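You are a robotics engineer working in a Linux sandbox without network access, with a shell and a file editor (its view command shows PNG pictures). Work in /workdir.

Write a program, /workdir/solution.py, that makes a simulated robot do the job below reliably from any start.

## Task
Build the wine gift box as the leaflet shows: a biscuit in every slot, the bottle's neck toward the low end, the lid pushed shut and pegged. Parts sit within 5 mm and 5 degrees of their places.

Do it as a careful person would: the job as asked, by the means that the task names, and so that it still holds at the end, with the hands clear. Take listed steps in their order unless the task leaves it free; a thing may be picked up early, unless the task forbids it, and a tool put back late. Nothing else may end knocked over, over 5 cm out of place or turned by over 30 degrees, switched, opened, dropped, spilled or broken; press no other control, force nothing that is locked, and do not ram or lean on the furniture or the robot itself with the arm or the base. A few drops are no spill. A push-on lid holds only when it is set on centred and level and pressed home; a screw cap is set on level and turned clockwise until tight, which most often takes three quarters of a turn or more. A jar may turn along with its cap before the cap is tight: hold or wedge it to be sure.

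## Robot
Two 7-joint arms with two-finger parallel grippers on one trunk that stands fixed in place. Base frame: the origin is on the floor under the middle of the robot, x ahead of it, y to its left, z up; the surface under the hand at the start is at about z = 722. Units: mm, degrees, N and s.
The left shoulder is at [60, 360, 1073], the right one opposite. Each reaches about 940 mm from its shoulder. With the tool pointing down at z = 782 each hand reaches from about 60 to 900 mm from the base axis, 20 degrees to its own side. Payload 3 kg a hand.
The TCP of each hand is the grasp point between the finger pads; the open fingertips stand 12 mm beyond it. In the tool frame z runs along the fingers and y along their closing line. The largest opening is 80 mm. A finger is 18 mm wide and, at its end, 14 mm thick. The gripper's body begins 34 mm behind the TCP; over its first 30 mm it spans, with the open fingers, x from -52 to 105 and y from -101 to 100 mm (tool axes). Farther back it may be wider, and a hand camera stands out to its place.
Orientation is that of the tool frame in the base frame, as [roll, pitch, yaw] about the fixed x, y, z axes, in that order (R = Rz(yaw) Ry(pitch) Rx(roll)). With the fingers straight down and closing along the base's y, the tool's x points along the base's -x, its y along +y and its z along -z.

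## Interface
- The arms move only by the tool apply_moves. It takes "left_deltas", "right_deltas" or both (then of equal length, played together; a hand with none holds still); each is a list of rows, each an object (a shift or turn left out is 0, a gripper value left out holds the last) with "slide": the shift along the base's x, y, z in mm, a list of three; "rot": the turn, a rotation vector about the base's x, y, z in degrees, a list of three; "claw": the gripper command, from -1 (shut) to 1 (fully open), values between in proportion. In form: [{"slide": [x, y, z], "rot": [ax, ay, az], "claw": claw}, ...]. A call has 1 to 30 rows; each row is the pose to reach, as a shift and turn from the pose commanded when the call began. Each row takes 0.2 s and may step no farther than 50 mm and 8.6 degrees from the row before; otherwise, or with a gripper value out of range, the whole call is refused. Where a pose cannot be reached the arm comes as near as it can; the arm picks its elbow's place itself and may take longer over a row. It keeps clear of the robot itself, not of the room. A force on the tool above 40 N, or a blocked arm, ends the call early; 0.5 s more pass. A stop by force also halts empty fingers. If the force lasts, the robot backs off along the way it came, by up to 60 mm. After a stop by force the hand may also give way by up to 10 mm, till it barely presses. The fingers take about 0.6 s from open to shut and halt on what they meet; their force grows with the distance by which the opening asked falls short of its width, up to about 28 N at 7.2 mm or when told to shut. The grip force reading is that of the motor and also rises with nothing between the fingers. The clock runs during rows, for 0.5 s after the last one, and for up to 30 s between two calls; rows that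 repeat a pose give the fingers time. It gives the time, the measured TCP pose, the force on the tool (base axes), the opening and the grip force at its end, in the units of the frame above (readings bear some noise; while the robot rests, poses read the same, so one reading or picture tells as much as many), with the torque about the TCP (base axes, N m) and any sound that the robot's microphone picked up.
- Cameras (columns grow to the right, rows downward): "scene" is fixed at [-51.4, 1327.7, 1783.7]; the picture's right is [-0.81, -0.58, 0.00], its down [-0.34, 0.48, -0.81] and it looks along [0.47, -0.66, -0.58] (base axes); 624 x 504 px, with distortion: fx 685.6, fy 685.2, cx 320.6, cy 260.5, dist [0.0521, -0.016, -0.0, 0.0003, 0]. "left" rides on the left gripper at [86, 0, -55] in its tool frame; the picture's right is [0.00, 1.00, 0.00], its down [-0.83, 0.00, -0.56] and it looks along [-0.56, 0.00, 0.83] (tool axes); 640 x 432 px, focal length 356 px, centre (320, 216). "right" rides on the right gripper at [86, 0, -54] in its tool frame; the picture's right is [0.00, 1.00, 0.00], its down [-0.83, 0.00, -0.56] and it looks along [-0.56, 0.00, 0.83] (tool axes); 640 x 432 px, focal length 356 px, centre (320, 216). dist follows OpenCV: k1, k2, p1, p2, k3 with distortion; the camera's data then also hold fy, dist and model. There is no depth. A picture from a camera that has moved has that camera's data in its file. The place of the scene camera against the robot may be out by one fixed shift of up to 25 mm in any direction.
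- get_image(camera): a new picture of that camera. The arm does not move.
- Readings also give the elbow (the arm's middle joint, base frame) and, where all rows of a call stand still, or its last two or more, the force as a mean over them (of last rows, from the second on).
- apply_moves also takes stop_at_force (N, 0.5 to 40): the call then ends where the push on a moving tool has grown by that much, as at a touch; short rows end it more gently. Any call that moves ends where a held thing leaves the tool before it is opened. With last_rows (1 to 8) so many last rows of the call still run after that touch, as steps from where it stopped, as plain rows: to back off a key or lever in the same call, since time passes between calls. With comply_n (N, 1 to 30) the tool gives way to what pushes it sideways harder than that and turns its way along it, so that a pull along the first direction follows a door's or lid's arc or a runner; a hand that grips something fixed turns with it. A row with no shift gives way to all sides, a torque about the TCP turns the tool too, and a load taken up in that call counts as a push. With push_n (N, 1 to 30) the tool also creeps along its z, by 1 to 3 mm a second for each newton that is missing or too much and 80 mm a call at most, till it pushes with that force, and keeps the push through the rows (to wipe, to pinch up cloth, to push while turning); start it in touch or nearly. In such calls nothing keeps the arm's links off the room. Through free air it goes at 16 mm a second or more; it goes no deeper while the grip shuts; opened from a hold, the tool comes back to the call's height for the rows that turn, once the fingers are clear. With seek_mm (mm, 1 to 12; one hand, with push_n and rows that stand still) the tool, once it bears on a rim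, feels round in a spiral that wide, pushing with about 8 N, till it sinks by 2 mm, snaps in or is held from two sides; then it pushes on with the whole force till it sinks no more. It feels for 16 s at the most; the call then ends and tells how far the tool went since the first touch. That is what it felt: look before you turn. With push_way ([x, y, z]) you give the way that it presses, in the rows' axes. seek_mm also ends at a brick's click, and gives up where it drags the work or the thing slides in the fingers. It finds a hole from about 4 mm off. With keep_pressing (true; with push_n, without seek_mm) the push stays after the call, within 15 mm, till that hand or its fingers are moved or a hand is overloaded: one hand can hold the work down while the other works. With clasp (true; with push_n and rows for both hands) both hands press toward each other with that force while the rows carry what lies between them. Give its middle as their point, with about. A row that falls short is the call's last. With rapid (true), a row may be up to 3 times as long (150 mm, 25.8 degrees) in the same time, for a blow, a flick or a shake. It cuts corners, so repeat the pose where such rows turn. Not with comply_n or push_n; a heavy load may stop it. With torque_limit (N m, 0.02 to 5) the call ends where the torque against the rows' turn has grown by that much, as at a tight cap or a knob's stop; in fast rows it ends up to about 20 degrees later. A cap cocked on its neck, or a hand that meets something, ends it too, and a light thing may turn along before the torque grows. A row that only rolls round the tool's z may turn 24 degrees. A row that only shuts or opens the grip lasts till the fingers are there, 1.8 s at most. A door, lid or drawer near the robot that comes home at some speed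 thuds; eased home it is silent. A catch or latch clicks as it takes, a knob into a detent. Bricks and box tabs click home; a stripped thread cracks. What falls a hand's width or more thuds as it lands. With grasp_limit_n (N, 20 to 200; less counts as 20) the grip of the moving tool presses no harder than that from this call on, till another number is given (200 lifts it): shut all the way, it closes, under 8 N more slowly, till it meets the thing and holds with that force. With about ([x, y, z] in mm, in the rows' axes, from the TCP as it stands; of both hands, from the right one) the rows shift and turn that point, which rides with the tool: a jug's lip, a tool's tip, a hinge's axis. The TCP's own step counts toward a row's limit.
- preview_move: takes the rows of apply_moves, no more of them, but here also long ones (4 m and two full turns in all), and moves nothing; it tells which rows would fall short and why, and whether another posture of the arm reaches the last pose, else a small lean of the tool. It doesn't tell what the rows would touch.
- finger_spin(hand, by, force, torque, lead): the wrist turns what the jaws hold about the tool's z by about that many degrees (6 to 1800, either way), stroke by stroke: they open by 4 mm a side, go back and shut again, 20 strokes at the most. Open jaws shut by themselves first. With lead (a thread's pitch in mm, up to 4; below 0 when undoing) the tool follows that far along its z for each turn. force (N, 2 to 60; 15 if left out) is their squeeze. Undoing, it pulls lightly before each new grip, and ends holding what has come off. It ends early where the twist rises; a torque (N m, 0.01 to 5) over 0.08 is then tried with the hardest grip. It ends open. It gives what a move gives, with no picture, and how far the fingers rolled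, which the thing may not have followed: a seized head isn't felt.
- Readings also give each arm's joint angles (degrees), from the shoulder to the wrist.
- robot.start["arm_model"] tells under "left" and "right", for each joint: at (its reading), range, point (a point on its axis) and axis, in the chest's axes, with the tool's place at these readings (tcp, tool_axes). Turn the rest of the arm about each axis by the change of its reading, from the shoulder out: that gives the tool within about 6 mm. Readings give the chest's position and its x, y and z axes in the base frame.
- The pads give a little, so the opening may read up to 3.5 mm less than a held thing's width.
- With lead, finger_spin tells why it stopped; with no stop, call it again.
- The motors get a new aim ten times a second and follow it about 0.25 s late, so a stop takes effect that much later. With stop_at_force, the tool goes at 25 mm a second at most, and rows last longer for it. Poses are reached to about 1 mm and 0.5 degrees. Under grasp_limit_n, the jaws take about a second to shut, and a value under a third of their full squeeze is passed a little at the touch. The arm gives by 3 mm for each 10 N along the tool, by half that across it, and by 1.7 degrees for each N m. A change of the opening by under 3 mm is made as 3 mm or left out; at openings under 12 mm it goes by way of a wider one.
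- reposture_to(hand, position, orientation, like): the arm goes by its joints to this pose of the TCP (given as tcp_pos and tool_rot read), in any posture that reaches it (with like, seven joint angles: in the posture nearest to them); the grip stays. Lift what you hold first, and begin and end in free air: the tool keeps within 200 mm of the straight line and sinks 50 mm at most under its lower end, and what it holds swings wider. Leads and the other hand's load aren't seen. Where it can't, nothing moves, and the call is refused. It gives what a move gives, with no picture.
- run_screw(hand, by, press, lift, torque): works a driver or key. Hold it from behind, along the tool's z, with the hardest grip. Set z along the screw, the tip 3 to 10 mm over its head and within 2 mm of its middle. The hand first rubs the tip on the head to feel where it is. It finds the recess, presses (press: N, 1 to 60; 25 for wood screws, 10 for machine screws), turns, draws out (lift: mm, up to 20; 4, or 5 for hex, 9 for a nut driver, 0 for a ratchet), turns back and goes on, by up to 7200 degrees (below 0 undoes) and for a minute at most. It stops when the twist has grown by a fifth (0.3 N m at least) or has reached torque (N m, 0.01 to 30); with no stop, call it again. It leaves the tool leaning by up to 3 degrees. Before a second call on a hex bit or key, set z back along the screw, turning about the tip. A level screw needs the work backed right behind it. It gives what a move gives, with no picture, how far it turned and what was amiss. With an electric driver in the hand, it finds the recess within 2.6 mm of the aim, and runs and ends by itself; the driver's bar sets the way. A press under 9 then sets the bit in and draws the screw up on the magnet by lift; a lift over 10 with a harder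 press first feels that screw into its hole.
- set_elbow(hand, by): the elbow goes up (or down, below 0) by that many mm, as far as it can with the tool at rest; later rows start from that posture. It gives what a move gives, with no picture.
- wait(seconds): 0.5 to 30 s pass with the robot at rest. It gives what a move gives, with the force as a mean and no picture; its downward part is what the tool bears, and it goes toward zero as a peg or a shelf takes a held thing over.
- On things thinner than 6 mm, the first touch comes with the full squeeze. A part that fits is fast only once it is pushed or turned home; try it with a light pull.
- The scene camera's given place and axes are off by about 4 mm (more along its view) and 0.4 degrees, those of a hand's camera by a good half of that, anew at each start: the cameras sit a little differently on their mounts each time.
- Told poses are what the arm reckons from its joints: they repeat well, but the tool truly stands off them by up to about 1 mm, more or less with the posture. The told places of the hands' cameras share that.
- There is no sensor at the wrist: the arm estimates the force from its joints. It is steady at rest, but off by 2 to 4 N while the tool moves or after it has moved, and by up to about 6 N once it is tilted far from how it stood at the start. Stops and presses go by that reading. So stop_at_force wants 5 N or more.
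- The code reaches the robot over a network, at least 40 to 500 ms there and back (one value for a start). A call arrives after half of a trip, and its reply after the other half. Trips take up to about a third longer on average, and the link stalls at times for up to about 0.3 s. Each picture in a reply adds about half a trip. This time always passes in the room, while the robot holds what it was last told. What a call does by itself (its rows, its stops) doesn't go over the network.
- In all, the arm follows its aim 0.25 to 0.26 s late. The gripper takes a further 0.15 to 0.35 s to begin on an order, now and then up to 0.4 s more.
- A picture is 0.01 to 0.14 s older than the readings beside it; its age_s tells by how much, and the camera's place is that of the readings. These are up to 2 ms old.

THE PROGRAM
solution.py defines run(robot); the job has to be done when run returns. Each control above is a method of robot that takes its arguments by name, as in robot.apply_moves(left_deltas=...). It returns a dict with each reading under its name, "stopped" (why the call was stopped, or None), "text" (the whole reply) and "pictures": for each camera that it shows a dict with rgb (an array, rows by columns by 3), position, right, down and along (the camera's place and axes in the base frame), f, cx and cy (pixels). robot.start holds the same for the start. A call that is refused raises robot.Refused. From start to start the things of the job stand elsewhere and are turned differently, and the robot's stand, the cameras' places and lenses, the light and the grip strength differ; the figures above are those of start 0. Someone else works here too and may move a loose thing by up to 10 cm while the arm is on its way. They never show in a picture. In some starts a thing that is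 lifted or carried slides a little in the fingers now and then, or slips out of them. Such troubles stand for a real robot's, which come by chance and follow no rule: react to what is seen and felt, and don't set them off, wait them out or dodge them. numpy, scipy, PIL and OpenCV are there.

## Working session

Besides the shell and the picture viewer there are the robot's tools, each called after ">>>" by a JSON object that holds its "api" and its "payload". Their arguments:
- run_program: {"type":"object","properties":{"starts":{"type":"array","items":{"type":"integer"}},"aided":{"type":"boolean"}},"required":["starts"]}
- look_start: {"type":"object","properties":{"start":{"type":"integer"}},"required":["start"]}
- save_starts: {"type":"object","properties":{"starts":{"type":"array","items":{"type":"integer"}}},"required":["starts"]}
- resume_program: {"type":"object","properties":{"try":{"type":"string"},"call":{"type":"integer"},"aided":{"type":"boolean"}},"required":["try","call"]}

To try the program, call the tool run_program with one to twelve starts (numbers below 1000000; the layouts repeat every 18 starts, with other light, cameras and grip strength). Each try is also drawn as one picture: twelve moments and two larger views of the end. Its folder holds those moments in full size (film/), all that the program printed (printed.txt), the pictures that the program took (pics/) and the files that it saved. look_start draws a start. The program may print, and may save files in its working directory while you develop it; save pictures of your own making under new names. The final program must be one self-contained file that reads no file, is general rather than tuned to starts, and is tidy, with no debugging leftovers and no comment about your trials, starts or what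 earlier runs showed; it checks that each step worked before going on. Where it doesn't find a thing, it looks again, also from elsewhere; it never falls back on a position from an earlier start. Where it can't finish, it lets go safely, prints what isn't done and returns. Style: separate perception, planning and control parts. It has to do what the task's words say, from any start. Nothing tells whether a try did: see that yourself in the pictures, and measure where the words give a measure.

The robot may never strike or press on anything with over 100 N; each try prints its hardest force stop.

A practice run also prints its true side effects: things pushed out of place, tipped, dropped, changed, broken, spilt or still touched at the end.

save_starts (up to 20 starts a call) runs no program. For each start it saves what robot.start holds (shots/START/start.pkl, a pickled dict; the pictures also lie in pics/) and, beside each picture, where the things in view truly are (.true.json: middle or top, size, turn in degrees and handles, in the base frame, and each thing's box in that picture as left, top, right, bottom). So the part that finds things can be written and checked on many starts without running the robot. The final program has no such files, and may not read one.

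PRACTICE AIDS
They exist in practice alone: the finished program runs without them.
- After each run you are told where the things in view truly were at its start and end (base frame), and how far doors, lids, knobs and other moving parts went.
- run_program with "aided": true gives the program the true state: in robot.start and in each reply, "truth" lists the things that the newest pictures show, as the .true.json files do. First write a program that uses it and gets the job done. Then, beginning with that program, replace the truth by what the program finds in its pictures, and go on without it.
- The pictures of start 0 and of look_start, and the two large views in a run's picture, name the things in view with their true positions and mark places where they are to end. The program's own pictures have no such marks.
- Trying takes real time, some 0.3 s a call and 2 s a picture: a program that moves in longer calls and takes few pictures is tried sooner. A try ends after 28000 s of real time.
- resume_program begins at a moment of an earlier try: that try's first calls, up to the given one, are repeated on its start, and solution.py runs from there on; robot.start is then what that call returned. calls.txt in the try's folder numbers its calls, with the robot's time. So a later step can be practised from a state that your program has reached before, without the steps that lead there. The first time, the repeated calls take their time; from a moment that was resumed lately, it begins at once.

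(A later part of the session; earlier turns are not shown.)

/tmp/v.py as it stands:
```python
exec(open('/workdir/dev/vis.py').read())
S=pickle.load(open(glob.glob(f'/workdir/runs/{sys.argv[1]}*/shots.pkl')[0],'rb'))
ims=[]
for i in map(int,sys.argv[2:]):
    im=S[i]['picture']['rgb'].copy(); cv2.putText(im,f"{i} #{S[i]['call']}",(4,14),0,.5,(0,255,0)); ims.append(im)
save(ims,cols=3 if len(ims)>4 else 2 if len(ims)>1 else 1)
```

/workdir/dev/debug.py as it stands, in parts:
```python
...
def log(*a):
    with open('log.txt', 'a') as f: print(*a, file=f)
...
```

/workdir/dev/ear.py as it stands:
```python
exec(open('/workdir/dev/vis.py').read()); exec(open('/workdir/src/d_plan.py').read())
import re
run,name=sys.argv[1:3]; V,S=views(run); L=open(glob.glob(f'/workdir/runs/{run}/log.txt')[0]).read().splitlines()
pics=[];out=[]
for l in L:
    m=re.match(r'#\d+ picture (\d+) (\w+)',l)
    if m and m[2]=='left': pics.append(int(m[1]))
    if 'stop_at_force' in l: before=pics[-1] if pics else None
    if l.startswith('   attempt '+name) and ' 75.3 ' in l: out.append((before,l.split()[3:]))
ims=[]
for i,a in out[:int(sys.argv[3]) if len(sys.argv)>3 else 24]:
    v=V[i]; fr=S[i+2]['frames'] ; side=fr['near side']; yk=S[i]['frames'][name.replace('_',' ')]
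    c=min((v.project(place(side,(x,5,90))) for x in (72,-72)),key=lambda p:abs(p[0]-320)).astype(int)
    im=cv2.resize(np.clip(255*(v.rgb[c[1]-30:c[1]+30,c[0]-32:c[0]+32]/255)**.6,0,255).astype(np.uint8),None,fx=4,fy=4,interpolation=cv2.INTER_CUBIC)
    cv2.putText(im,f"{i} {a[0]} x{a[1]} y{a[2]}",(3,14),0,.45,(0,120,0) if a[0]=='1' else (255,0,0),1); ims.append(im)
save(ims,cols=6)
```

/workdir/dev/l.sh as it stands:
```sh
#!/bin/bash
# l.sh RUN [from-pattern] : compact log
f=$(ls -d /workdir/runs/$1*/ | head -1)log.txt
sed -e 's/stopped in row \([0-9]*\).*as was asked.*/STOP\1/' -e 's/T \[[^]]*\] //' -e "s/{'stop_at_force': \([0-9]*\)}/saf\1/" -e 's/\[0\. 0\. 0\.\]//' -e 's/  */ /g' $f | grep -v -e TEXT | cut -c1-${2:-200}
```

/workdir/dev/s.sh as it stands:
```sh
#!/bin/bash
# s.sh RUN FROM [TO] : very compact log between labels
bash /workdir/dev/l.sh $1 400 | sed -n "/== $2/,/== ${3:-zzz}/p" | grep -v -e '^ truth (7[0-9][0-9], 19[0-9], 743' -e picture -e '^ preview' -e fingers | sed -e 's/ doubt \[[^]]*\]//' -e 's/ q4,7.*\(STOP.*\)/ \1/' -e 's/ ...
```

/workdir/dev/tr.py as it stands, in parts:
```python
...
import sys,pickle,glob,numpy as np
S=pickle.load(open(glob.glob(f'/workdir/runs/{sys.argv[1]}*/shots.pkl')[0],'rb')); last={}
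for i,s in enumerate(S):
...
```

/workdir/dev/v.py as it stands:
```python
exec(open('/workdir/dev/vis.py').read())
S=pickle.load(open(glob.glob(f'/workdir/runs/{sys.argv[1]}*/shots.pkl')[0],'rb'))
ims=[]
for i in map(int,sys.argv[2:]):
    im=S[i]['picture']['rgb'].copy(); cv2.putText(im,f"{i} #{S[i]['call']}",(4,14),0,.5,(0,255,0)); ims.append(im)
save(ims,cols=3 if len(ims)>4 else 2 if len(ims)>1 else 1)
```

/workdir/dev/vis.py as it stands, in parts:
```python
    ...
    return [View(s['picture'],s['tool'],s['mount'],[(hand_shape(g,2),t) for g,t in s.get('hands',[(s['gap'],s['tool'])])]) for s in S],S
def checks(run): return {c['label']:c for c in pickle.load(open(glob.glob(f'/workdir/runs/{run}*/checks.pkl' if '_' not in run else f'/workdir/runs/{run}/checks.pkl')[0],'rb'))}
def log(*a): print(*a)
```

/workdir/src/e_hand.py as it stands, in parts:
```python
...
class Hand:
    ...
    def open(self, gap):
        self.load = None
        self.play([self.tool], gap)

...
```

```bash
cd /workdir && cat > /tmp/t2.py <<'E'
import re,glob,numpy as np
np.set_printoptions(suppress=True,precision=2,linewidth=200)
A=lambda s:np.array(s.split(),float)
D=[];Sm=[]
for f in glob.glob('/workdir/runs/019*/log.txt'):
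    prev=None
    for l in open(f):
        m=re.match(r'#\d+ t[\d.]+ l n(\d+) \[([^]]*)\] \[([^]]*)\](.*)-> \[([^]]*)\] lag \[([^]]*)\] \[([^]]*)\]',l)
        if not m: continue
        cur=dict(n=int(m[1]),sl=A(m[2]),rot=A(m[3]),pos=A(m[5]),lag=A(m[6]),ang=A(m[7]),stop='stopped' in l,feel='stop_at' in m[4])
        if prev and not cur['stop'] and not prev['stop']:
            dang=(cur['ang']-prev['ang']+180)%360-180
            if cur['feel'] and abs(cur['sl'][:2]).max()<.01 and -12<cur['sl'][2]<-8: D.append(np.r_[prev['lag'],cur['lag'],cur['pos']-prev['pos'],dang])
            if cur['n']==2 and 0<abs(cur['sl']).max()<2: Sm.append(np.r_[cur['sl'],cur['rot'],cur['pos']-prev['pos'],dang,prev['lag'],cur['lag']])
        prev=cur
D=np.array(D);Sm=np.array(Sm)
print(len(D),'descents: lag before mean/sd',D[:,:3].mean(0),D[:,:3].std(0),'after',D[:,3:6].mean(0),D[:,3:6].std(0),'corr',[np.corrcoef(D[:,i],D[:,3+i])[0,1].round(2) for i in range(3)])
print('moved',D[:,6:].mean(0),D[:,6:].std(0))
print(len(Sm),'small: lag after',Sm[:,15:].mean(0),Sm[:,15:].std(0))
for i in (0,1,2):
    c=np.linalg.lstsq(np.c_[Sm[:,i],Sm[:,12+i],np.ones(len(Sm))],Sm[:,15+i],rcond=None); print(i,'lag~step,prevlag',c[0],np.sqrt(c[1]/len(Sm)))
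print('yaw',sorted(map(tuple,Sm[::6,[5,11]].round(2).tolist())))
E
python3 /tmp/t2.py
```

```text
285 descents: lag before mean/sd [ 0.05 -0.04 -0.21] [0.36 0.34 0.38] after [ 0.14 -0.07  0.31] [0.36 0.34 1.19] corr [np.float64(0.4), np.float64(0.35), np.float64(0.13)]
moved [ 0.09 -0.03 -9.62 -0.    0.04 -0.  ] [0.39 0.38 1.48 0.06 0.18 0.06]
371 small: lag after [ 0.04 -0.02 -0.23] [0.36 0.35 0.37]
0 lag~step,prevlag [-0.09  0.4   0.02] [0.33]
1 lag~step,prevlag [-0.05  0.34 -0.01] [0.33]
2 lag~step,prevlag [-0.03  0.6  -0.09] [0.29]
yaw [(-1.38, -1.4), (-0.73, -0.5), (-0.52, -0.5), (-0.48, -0.5), (-0.38, -0.5), (-0.38, -0.5), (-0.33, -0.5), (-0.3, -0.5), (-0.23, -0.5), (-0.19, -0.5), (-0.19, 0.0), (-0.19, 0.0), (-0.19, 0.1), (-0.1, -0.5), (-0.1, 0.0), (-0.09, 0.0), (-0.07, 0.0), (-0.05, 0.0), (-0.05, 0.0), (-0.04, 0.0), (-0.04, 0.0), (-0.04, 0.0), (-0.02, 0.0), (-0.01, 0.0), (0.02, 0.0), (0.04, 0.0), (0.04, 0.0), (0.04, 0.0), (0.05, 0.0), (0.05, 0.0), (0.05, 0.0), (0.07, 0.0), (0.07, 0.5), (0.08, 0.0), (0.1, 0.0), (0.11, 0.0), (0.11, 0.5), (0.14, 0.0), (0.14, 0.0), (0.15, 0.0), (0.15, 0.5), (0.18, 0.0), (0.18, 0.1), (0.21, 0.0), (0.21, 0.0), (0.22, 0.0), (0.23, 0.5), (0.23, 0.5), (0.26, 0.0), (0.27, 0.0), (0.28, 0.5), (0.3, 0.5), (0.31, 0.5), (0.33, 0.0), (0.34, 0.5), (0.35, 0.5), (0.37, 0.5), (0.41, 0.4), (0.41, 0.5), (0.41, 0.5), (0.48, 0.5), (0.52, 0.5)]
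```

```bash
cd /workdir && python3 dev/ear.py 019_start17 body_yoke; cp /tmp/m.png /tmp/a.png; python3 dev/ear.py 019_start7 body_yoke;  cp /tmp/m.png /tmp/b.png; python3 dev/ear.py 019_start0 body_yoke; python3 -c "
import cv2,numpy as np
cv2.imwrite('/tmp/m.png',np.vstack([cv2.imread(f) for f in ('/tmp/a.png','/tmp/b.png','/tmp/m.png')]))"; for r in 019_start7 019_start0; do sed -n '/== low_end/,/== body_yoke/p' runs/$r/log.txt | grep -A1 -e "stop_at_force" | grep -v TEXT | grep ' n7 ' | sed -e "s/.*-> //" -e 's/lag \[[^]]*\]//' -e 's/gap.*q4,7[ 0-9.-]*//' | cut -c1-105; echo; done
```

```text
[746.1 263.5 878.2]  [-180.     0.   179.8] F [-0.4  3.   0.7] T [-0.08  0.03  0.03] 
[746.1 263.2 864.2]  [-180.     0.2 -179.7] F [0.3 3.1 2.2] T [-0.01 -0.02  0.01] 
[747.2 262.4 868.6]  [ 180.    -3.  -179.7] F [-0.4  2.1  1.3] T [-0.01  0.2  -0.1 ] stopped in row 7 (le
[745.7 263.1 862.7]  [-180.    -2.7  179.8] F [0.1 4.1 2.8] T [-0.11  0.    0.15] 
[747.  262.  868.5]  [ 179.9   -6.3 -179.8] F [0.3 1.4 1.9] T [0.07 0.12 0.02] stopped in row 5 (left han
[747.2 263.5 863.6]  [179.9  -6.8 179.8] F [0.2 1.5 2.9] T [-0.08 -0.02 -0.01] 
[747.7 262.7 860.9]  [179.9 -10.5 179.7] F [-0.4  3.   0.5] T [0.03 0.03 0.04] 

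[742.9 261.4 877.7]  [-179.9    0.2 -179.3] F [-1.1 -0.6  1.7] T [ 0.15 -0.08  0.08] 
[743.8 262.  863.2]  [ 180.     0.5 -179.8] F [-1.6  1.6  3.9] T [ 0.04 -0.19  0.12] 
[744.1 261.7 863. ]  [ 180.    -2.7 -179.8] F [-1.   1.3  3.7] T [ 0.2  -0.26  0.12] 
[744.6 261.8 862.9]  [-180.    -6.4 -179.5] F [-1.6  0.8  4. ] T [ 0.17 -0.29  0.06] 
[745.1 261.6 860.9]  [-180.    -9.  -179.5] F [-1.6  0.6  1.4] T [ 0.05 -0.04 -0.07] 
```

View /tmp/m.png

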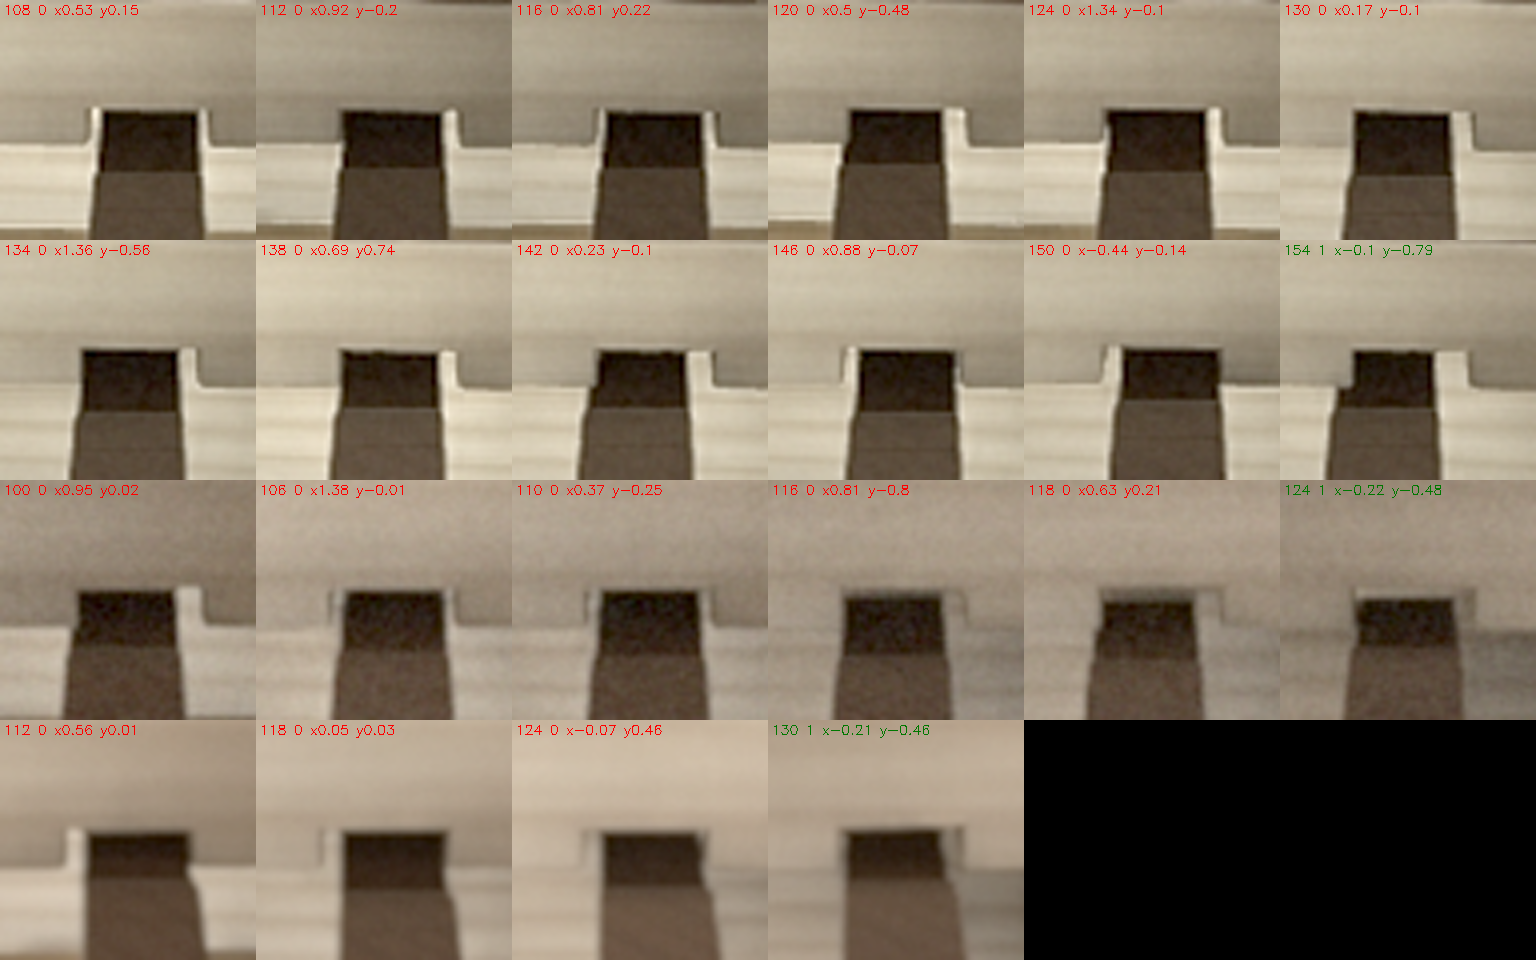

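```bash
cd /workdir && cat > dev/st.py <<'E'
"""st.py RUN... : true poses (box frame) of the parts at the checkpoints"""
import sys,pickle,glob,numpy as np
def states(d):
    S=pickle.load(open(d+'/shots.pkl','rb')); C=pickle.load(open(d+'/checks.pkl','rb')); last={}
    out=[]; j=0
    for c in C:
        while j<len(S) and S[j]['call']<=c['call']:
            for t in S[j]['truth'] or []:
                n=t['name'].replace('box ','').replace('walnut ','').split()[-2:]; n=n[1] if n[1] in('side','bottom','bottle','lid','peg','biscuit','board') else n[0]
                if n=='side': n='far' if t['centre'][0]>790 else 'near'
                if n not in('biscuit','board') and 0<t['centre'][1]<340 and t['centre'][0]>700: last[n]=(*[int(v) for v in t['centre']],t['tilt'])
            j+=1
        out.append((c['label'],dict(last)))
    return out
for r in sys.argv[1:]:
  for d in sorted(glob.glob(f'/workdir/runs/{r}*')):
    print(d.split('/')[-1]); prev={}
    for lab,st in states(d):
        ch={k:v for k,v in st.items() if prev.get(k)!=v}; prev=st
        if ch and 'bisc' not in lab and lab not in('survey','clear'): print('  ',lab,' '.join(f"{k}:{v[0]},{v[1]},{v[2]}"+(f"/{v[3]}" if v[3] else '') for k,v in ch.items()))
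E
python3 dev/st.py 019_start6 019_start7 019_start0 019_start17
```

```text
019_start6
   pull bottom:777,190,743
   far_side bottom:777,190,743 far:832,190,797
   near_side near:722,191,797
   tall_end bottom:778,190,743 far:833,190,797 near:723,191,797 tall:778,326,797
   low_end near:722,191,797 gift:1014,287,855 low:777,54,789
   body_yoke near:723,191,797 tall:779,326,797 low:777,55,789 body:778,263,772
   neck_yoke neck:777,119,779
   bottle bottle:778,192,793
   start_lid far:833,195,797 near:723,192,797 body:778,265,772 neck:778,121,779 bottle:778,195,793
   shut_lid far:833,196,797 body:778,266,772 neck:778,122,779 lid:778,183,838
   peg peg:777,55,834
019_start7
   pull bottom:778,190,743
   far_side far:833,190,797
   near_side near:723,191,797
   tall_end tall:779,326,797
   low_end low:779,54,789
   body_yoke far:834,190,797 near:723,190,797/1 body:778,262,782/4
   neck_yoke near:723,190,797 body:778,262,782/5 neck:778,118,779
   bottle body:778,262,772 bottle:778,192,793
   start_lid far:833,195,797 near:723,194,797/1 body:778,266,772 neck:778,122,779 bottle:778,196,793
   shut_lid near:723,194,797 lid:778,183,838
   peg peg:778,54,834
019_start0
   pull bottom:778,190,743 gift:1024,293,855
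   far_side far:832,189,797
   near_side near:722,190,797
   tall_end tall:776,325,797
   low_end low:778,54,789
   body_yoke bottom:777,189,743 far:832,190,797 low:779,54,789 body:777,262,772
   neck_yoke far:833,190,797 neck:778,118,779
   bottle far:832,190,797 bottle:778,193,793
   start_lid far:833,190,797
   shut_lid bottom:777,190,743 far:832,191,797 low:778,54,789 lid:776,182,838
   peg lid:777,182,838 peg:778,54,834
019_start17
   pull bottom:777,190,743
   far_side far:832,192,797
   near_side far:832,191,797 near:722,189,797
   tall_end far:832,192,797 tall:776,326,797
   low_end low:779,55,789
   body_yoke far:833,192,797 tall:777,326,797 body:776,262,781/6
```

```bash
cd /workdir && for s in 6 7; do bash dev/s.sh 019_start$s bottle start_lid | grep -e ' r n' -e 'lid in box' -e short -e 'truth (72[23].*797' | uniq | cut -c1-130 | sed -n '8,50p'; echo; done; for s in 0 3 4 5; do  bash dev/s.sh 019_start$s bottle start_lid | grep -c depth; done
```

```text
#459 r n30 [-20.56 -23.18 54.34] [0 0 -90.27] -> [772.1 -168.8 846.8] [180 0.2 89.2] F [-0.4 -0.9 -2.6] gap 17.6 24.1
#460 r n1 [0 0 0.] -> [772.1 -168.7 847.1] [180 0.2 89.2] F [-0.4 -0.9 -2.7] gap 17.6 23.9
 truth (723, 191, 797, -90, 0) (833, 190, 797, 90, 0)
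 lid in box [283.25 -2.44 1.25 0.39 -0.72 0.17]
#465 r n6 [3.08 7.64 -1.52] [0.73 0.38 -0.17] -> [774.5 -161. 845.4] [-179.6 -0.6 89.2] F [-1.1 -1.2 -1.7] gap 17.6 24.4
 truth (723, 191, 797, -90, 0) (833, 190, 797, 90, 0)
 lid in box [275.14 0.08 0.56 0.2 -0.01 0.13]
#470 r n2 [0.38 -0.17 0.02] [0.02 0.2 -0.13] -> [774.6 -161.2 845.5] [-179.6 -0.6 89.2] F [-1. -0.9 -2.5] gap 17.6 24.5
#471 r n9 [0.22 12. 0 ] saf7 -> [775.6 -150.6 844.8] [-179.5 -0.7 88.6] F [-0.4 -4.4 -2.3] gap 17.6 24.0
 truth (723, 192, 797, -90, 0) (833, 195, 797, 90, 0)
 lid in box [264.18 0.62 -0.08 0.2 0.12 -0.79]
 short 1.42 depth 6.12
#477 r n25 [1.51 111.87 0 ] saf10 -> [777.1 -37.8 845.8] [-179.7 -0.8 88.9] F [-0.5 -1.5 -0.6] gap 17.6 23.9
#478 r n1 [0 0 0.] 0.0 -> [777.3 -37.4 845.3] [-179.2 -0.5 88.9] F [-0.3 -0.3 -1.7] gap 39.8 0.0
#479 r n6 [0 0 50.] -> [777.1 -37.1 895. ] [-179.2 -0.5 88.9] F [0.7 -1.3 -2.6] gap 39.8 0.1
#480 r n20 [-297.13 -262.7 104.74] [0.2 -1.11 121. ] -> [479.9 -300.2 999.8] [-179.8 0.2 -150.2] F [-0.2 0.5 -1.1] gap 39.8 0.0

#496 r n1 [0 0 0.] -> [780.9 -168.6 848.7] [-179.9 0 90.1] F [2.2 -0.7 -5. ] gap 17.6 30.1
 truth (723, 190, 797, -90, 0) (834, 190, 797, 90, 0)
 lid in box [283.96 2.36 0 -0.05 -0.09 -0.15]
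#501 r n6 [-2.28 8.62 0.49] [0.09 -0.05 0.15] -> [778.4 -159.8 849.3] [-179.9 0 90.1] F [0.6 -1.6 -2.4] gap 17.6 29.9
 truth (723, 190, 797, -90, 0) (834, 190, 797, 90, 0)
 lid in box [275.43 -0.3 0.95 -0.22 -0.17 -0.19]
#506 r n2 [0.35 0.08 -0.55] [0.17 -0.22 0.19] -> [778.5 -159.6 848.8] [179.9 -0.5 90.6] F [1.1 -0.2 -3.5] gap 17.6 30.5
#507 r n9 [0.01 12. 0 ] saf7 -> [778. -147.4 848.2] [179.9 -0.4 90.6] F [1.3 0.4 -2.5] gap 17.6 30.6
 truth (723, 194, 797, -90, 1) (833, 195, 797, 90, 0)
 lid in box [262.92 -0.49 -0.87 -0.01 0.98 0.5 ]
 short -0.00 depth 7.38
#513 r n25 [-1.3 110.61 0 ] saf10 -> [777.1 -37.2 848.7] [180 -0.4 90.6] F [2.4 -0.7 -2.9] gap 17.6 30.2
#514 r n1 [0 0 0.] 0.0 -> [777.1 -37.1 848.9] [179.9 -0.4 90.6] F [1.7 -1.5 -1.9] gap 39.8 0.0
#515 r n6 [0 0 50.] -> [777.1 -37. 899.3] [179.9 -0.4 90.6] F [2.8 -0.2 -2.9] gap 39.8 0.1
#516 r n19 [-297.43 -263.21 100.68] [-0.46 -0.15 119.51] -> [479.5 -299.9 999.5] [179.9 0.1 -149.8] F [2.3 -0.5 -1. ] gap 39.8 0.0

1
1
1
1
```

```bash
cd /workdir
grep -h "fit bottle" runs/019*/log.txt | cut -c1-70; for s in 0 3 5 6 7; do grep -h -e "^   short" -e '^grip' runs/019_start$s/log.txt | awk '/^grip/{n=$2 substr($3,1,1)} /short/{printf "%s:%.1f ", n,$2}'; echo; done; grep -h "fit seated" runs/019*/log.txt | sed -e 's/doubt \[[^]]*\]//' | awk '{k=$3; if($3!="biscuit"&&$4!~/^\[/)k=$3 $4; split($NF,a,"/"); s[k]=s[k] sprintf(" %d/%d",a[1],a[2])} END{for(k in s)print k, substr(s[k],1,150)}'; python3 dev/v.py 019_start3 0 1 148 149
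```

```text
   fit bottle [ 1.33  0.45  0.61 -0.    0.   -0.2 ] doubt [0.17 0.17 0
   fit bottle [ 2.31  0.3   0.8  -0.    0.   -0.05] doubt [0.16 0.14 0
   fit bottle [ 0.55  0.8   0.97 -0.    0.    0.25] doubt [0.17 0.14 0
   fit bottle [ 1.59  0.18  0.62 -0.   -0.   -0.05] doubt [0.17 0.15 0
   fit bottle [ 3.71 -0.29  0.83 -0.    0.    0.08] doubt [0.2  0.14 0
   fit bottle [-0.2  -0.56  0.58 -0.   -0.   -0.07] doubt [0.18 0.15 0
   fit bottle [ 1.63  0.03  1.02 -0.    0.    0.12] doubt [0.18 0.16 0
nears:2.6 biscuit1:0.8 biscuit2:1.0 biscuit3:-0.1 biscuit4:0.6 biscuit5:1.4 biscuit6:1.1 fars:0.3 nears:2.4 talle:0.2 lowe:0.8 bodyy:-0.4 necky:-0.8 bottle[:-0.3 lid[:-0.3 lid[:0.3 lid[:-0.1 peg[:3.4 
nears:3.1 biscuit1:0.7 biscuit2:0.4 biscuit3:0.6 biscuit4:0.0 biscuit5:1.5 biscuit6:0.8 fars:1.9 nears:2.4 talle:2.4 lowe:1.8 bodyy:0.1 necky:-0.1 bottle[:-0.1 lid[:0.0 lid[:-0.2 peg[:1.0 
nears:2.0 biscuit1:1.2 biscuit2:-0.0 biscuit3:0.9 biscuit4:0.9 biscuit5:1.6 biscuit6:1.4 fars:1.9 nears:2.3 talle:1.7 lowe:1.1 bodyy:-0.5 necky:-0.1 bottle[:-1.0 lid[:-0.3 lid[:0.1 peg[:0.8 
nears:2.6 biscuit1:2.3 biscuit2:0.0 biscuit3:0.4 biscuit4:0.4 biscuit5:1.8 biscuit6:1.4 fars:1.6 nears:2.6 talle:1.4 lowe:1.2 bodyy:0.0 necky:-0.3 bottle[:-0.4 lid[:1.4 lid[:0.7 lid[:0.6 peg[:0.1 
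nears:2.8 biscuit1:1.4 biscuit2:1.1 biscuit3:0.0 biscuit4:0.6 biscuit5:0.9 biscuit6:1.4 fars:1.2 nears:3.0 talle:1.9 lowe:0.4 bodyy:0.7 necky:-0.2 bottle[:0.3 lid[:-0.0 lid[:-0.1 peg[:0.5 
farside  144/183 143/183 151/180 143/182 146/183 143/180 160/181
lowend  84/134 80/122 86/120 80/123 83/123 79/122 79/123
neckyoke  34/39 37/39 43/44 38/39 36/39 35/41
bodyyoke  38/44 26/47 41/47 26/33 45/48 43/48 41/52
nearside  31/45 128/171 42/49 140/168 33/46 141/171 44/48 140/171 39/49 151/167 30/45 135/168 32/46 115/170 47/54
peg  32/38 38/38 38/38 38/38 29/38 36/38
tallend  70/95 53/90 76/100 44/96 75/98 71/96 60/87
bottle  73/82 63/80 76/82 75/82 71/82 69/82
biscuit  10/12 16/16 14/16 11/16 13/16 14/16 11/12 15/16 15/16 16/16 12/16 15/16 15/16 12/16 15/16 12/16 10/16 10/16 12/12 16/16 16/16 15/16 16/16 14/16 11/12
```

View /workdir/runs/019_start3/film.png

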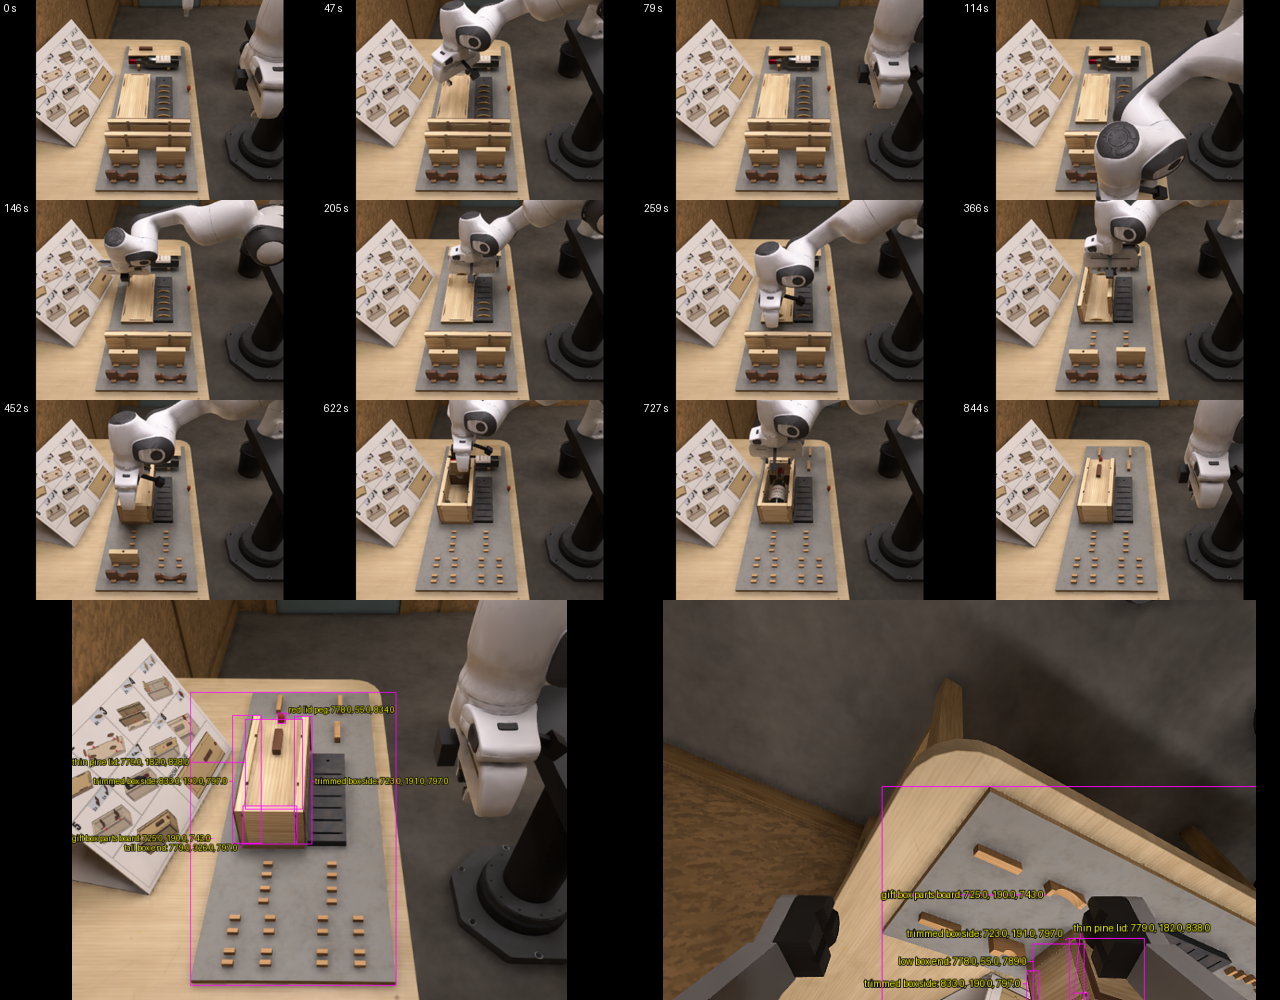

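```bash
cd /workdir; wc -l src/*; ls runs 2>/dev/null | tail -20; ls
```

```text
   80 src/a_geometry.py
  257 src/b_shapes.py
  301 src/c_vision.py
  207 src/d_plan.py
  125 src/e_hand.py
  170 src/f_eyes.py
  303 src/g_job.py
 1443 total
011_start6
011_start7
011_start9
012_start1
012_start2
013_start1
013_start2
014_start2
015_start2
016_start2
017_start2
018_start2
019_start0
019_start17
019_start3
019_start4
019_start5
019_start6
019_start7
019_start8
dev
old
pics
runs
shots
solution.py
src
start0
```

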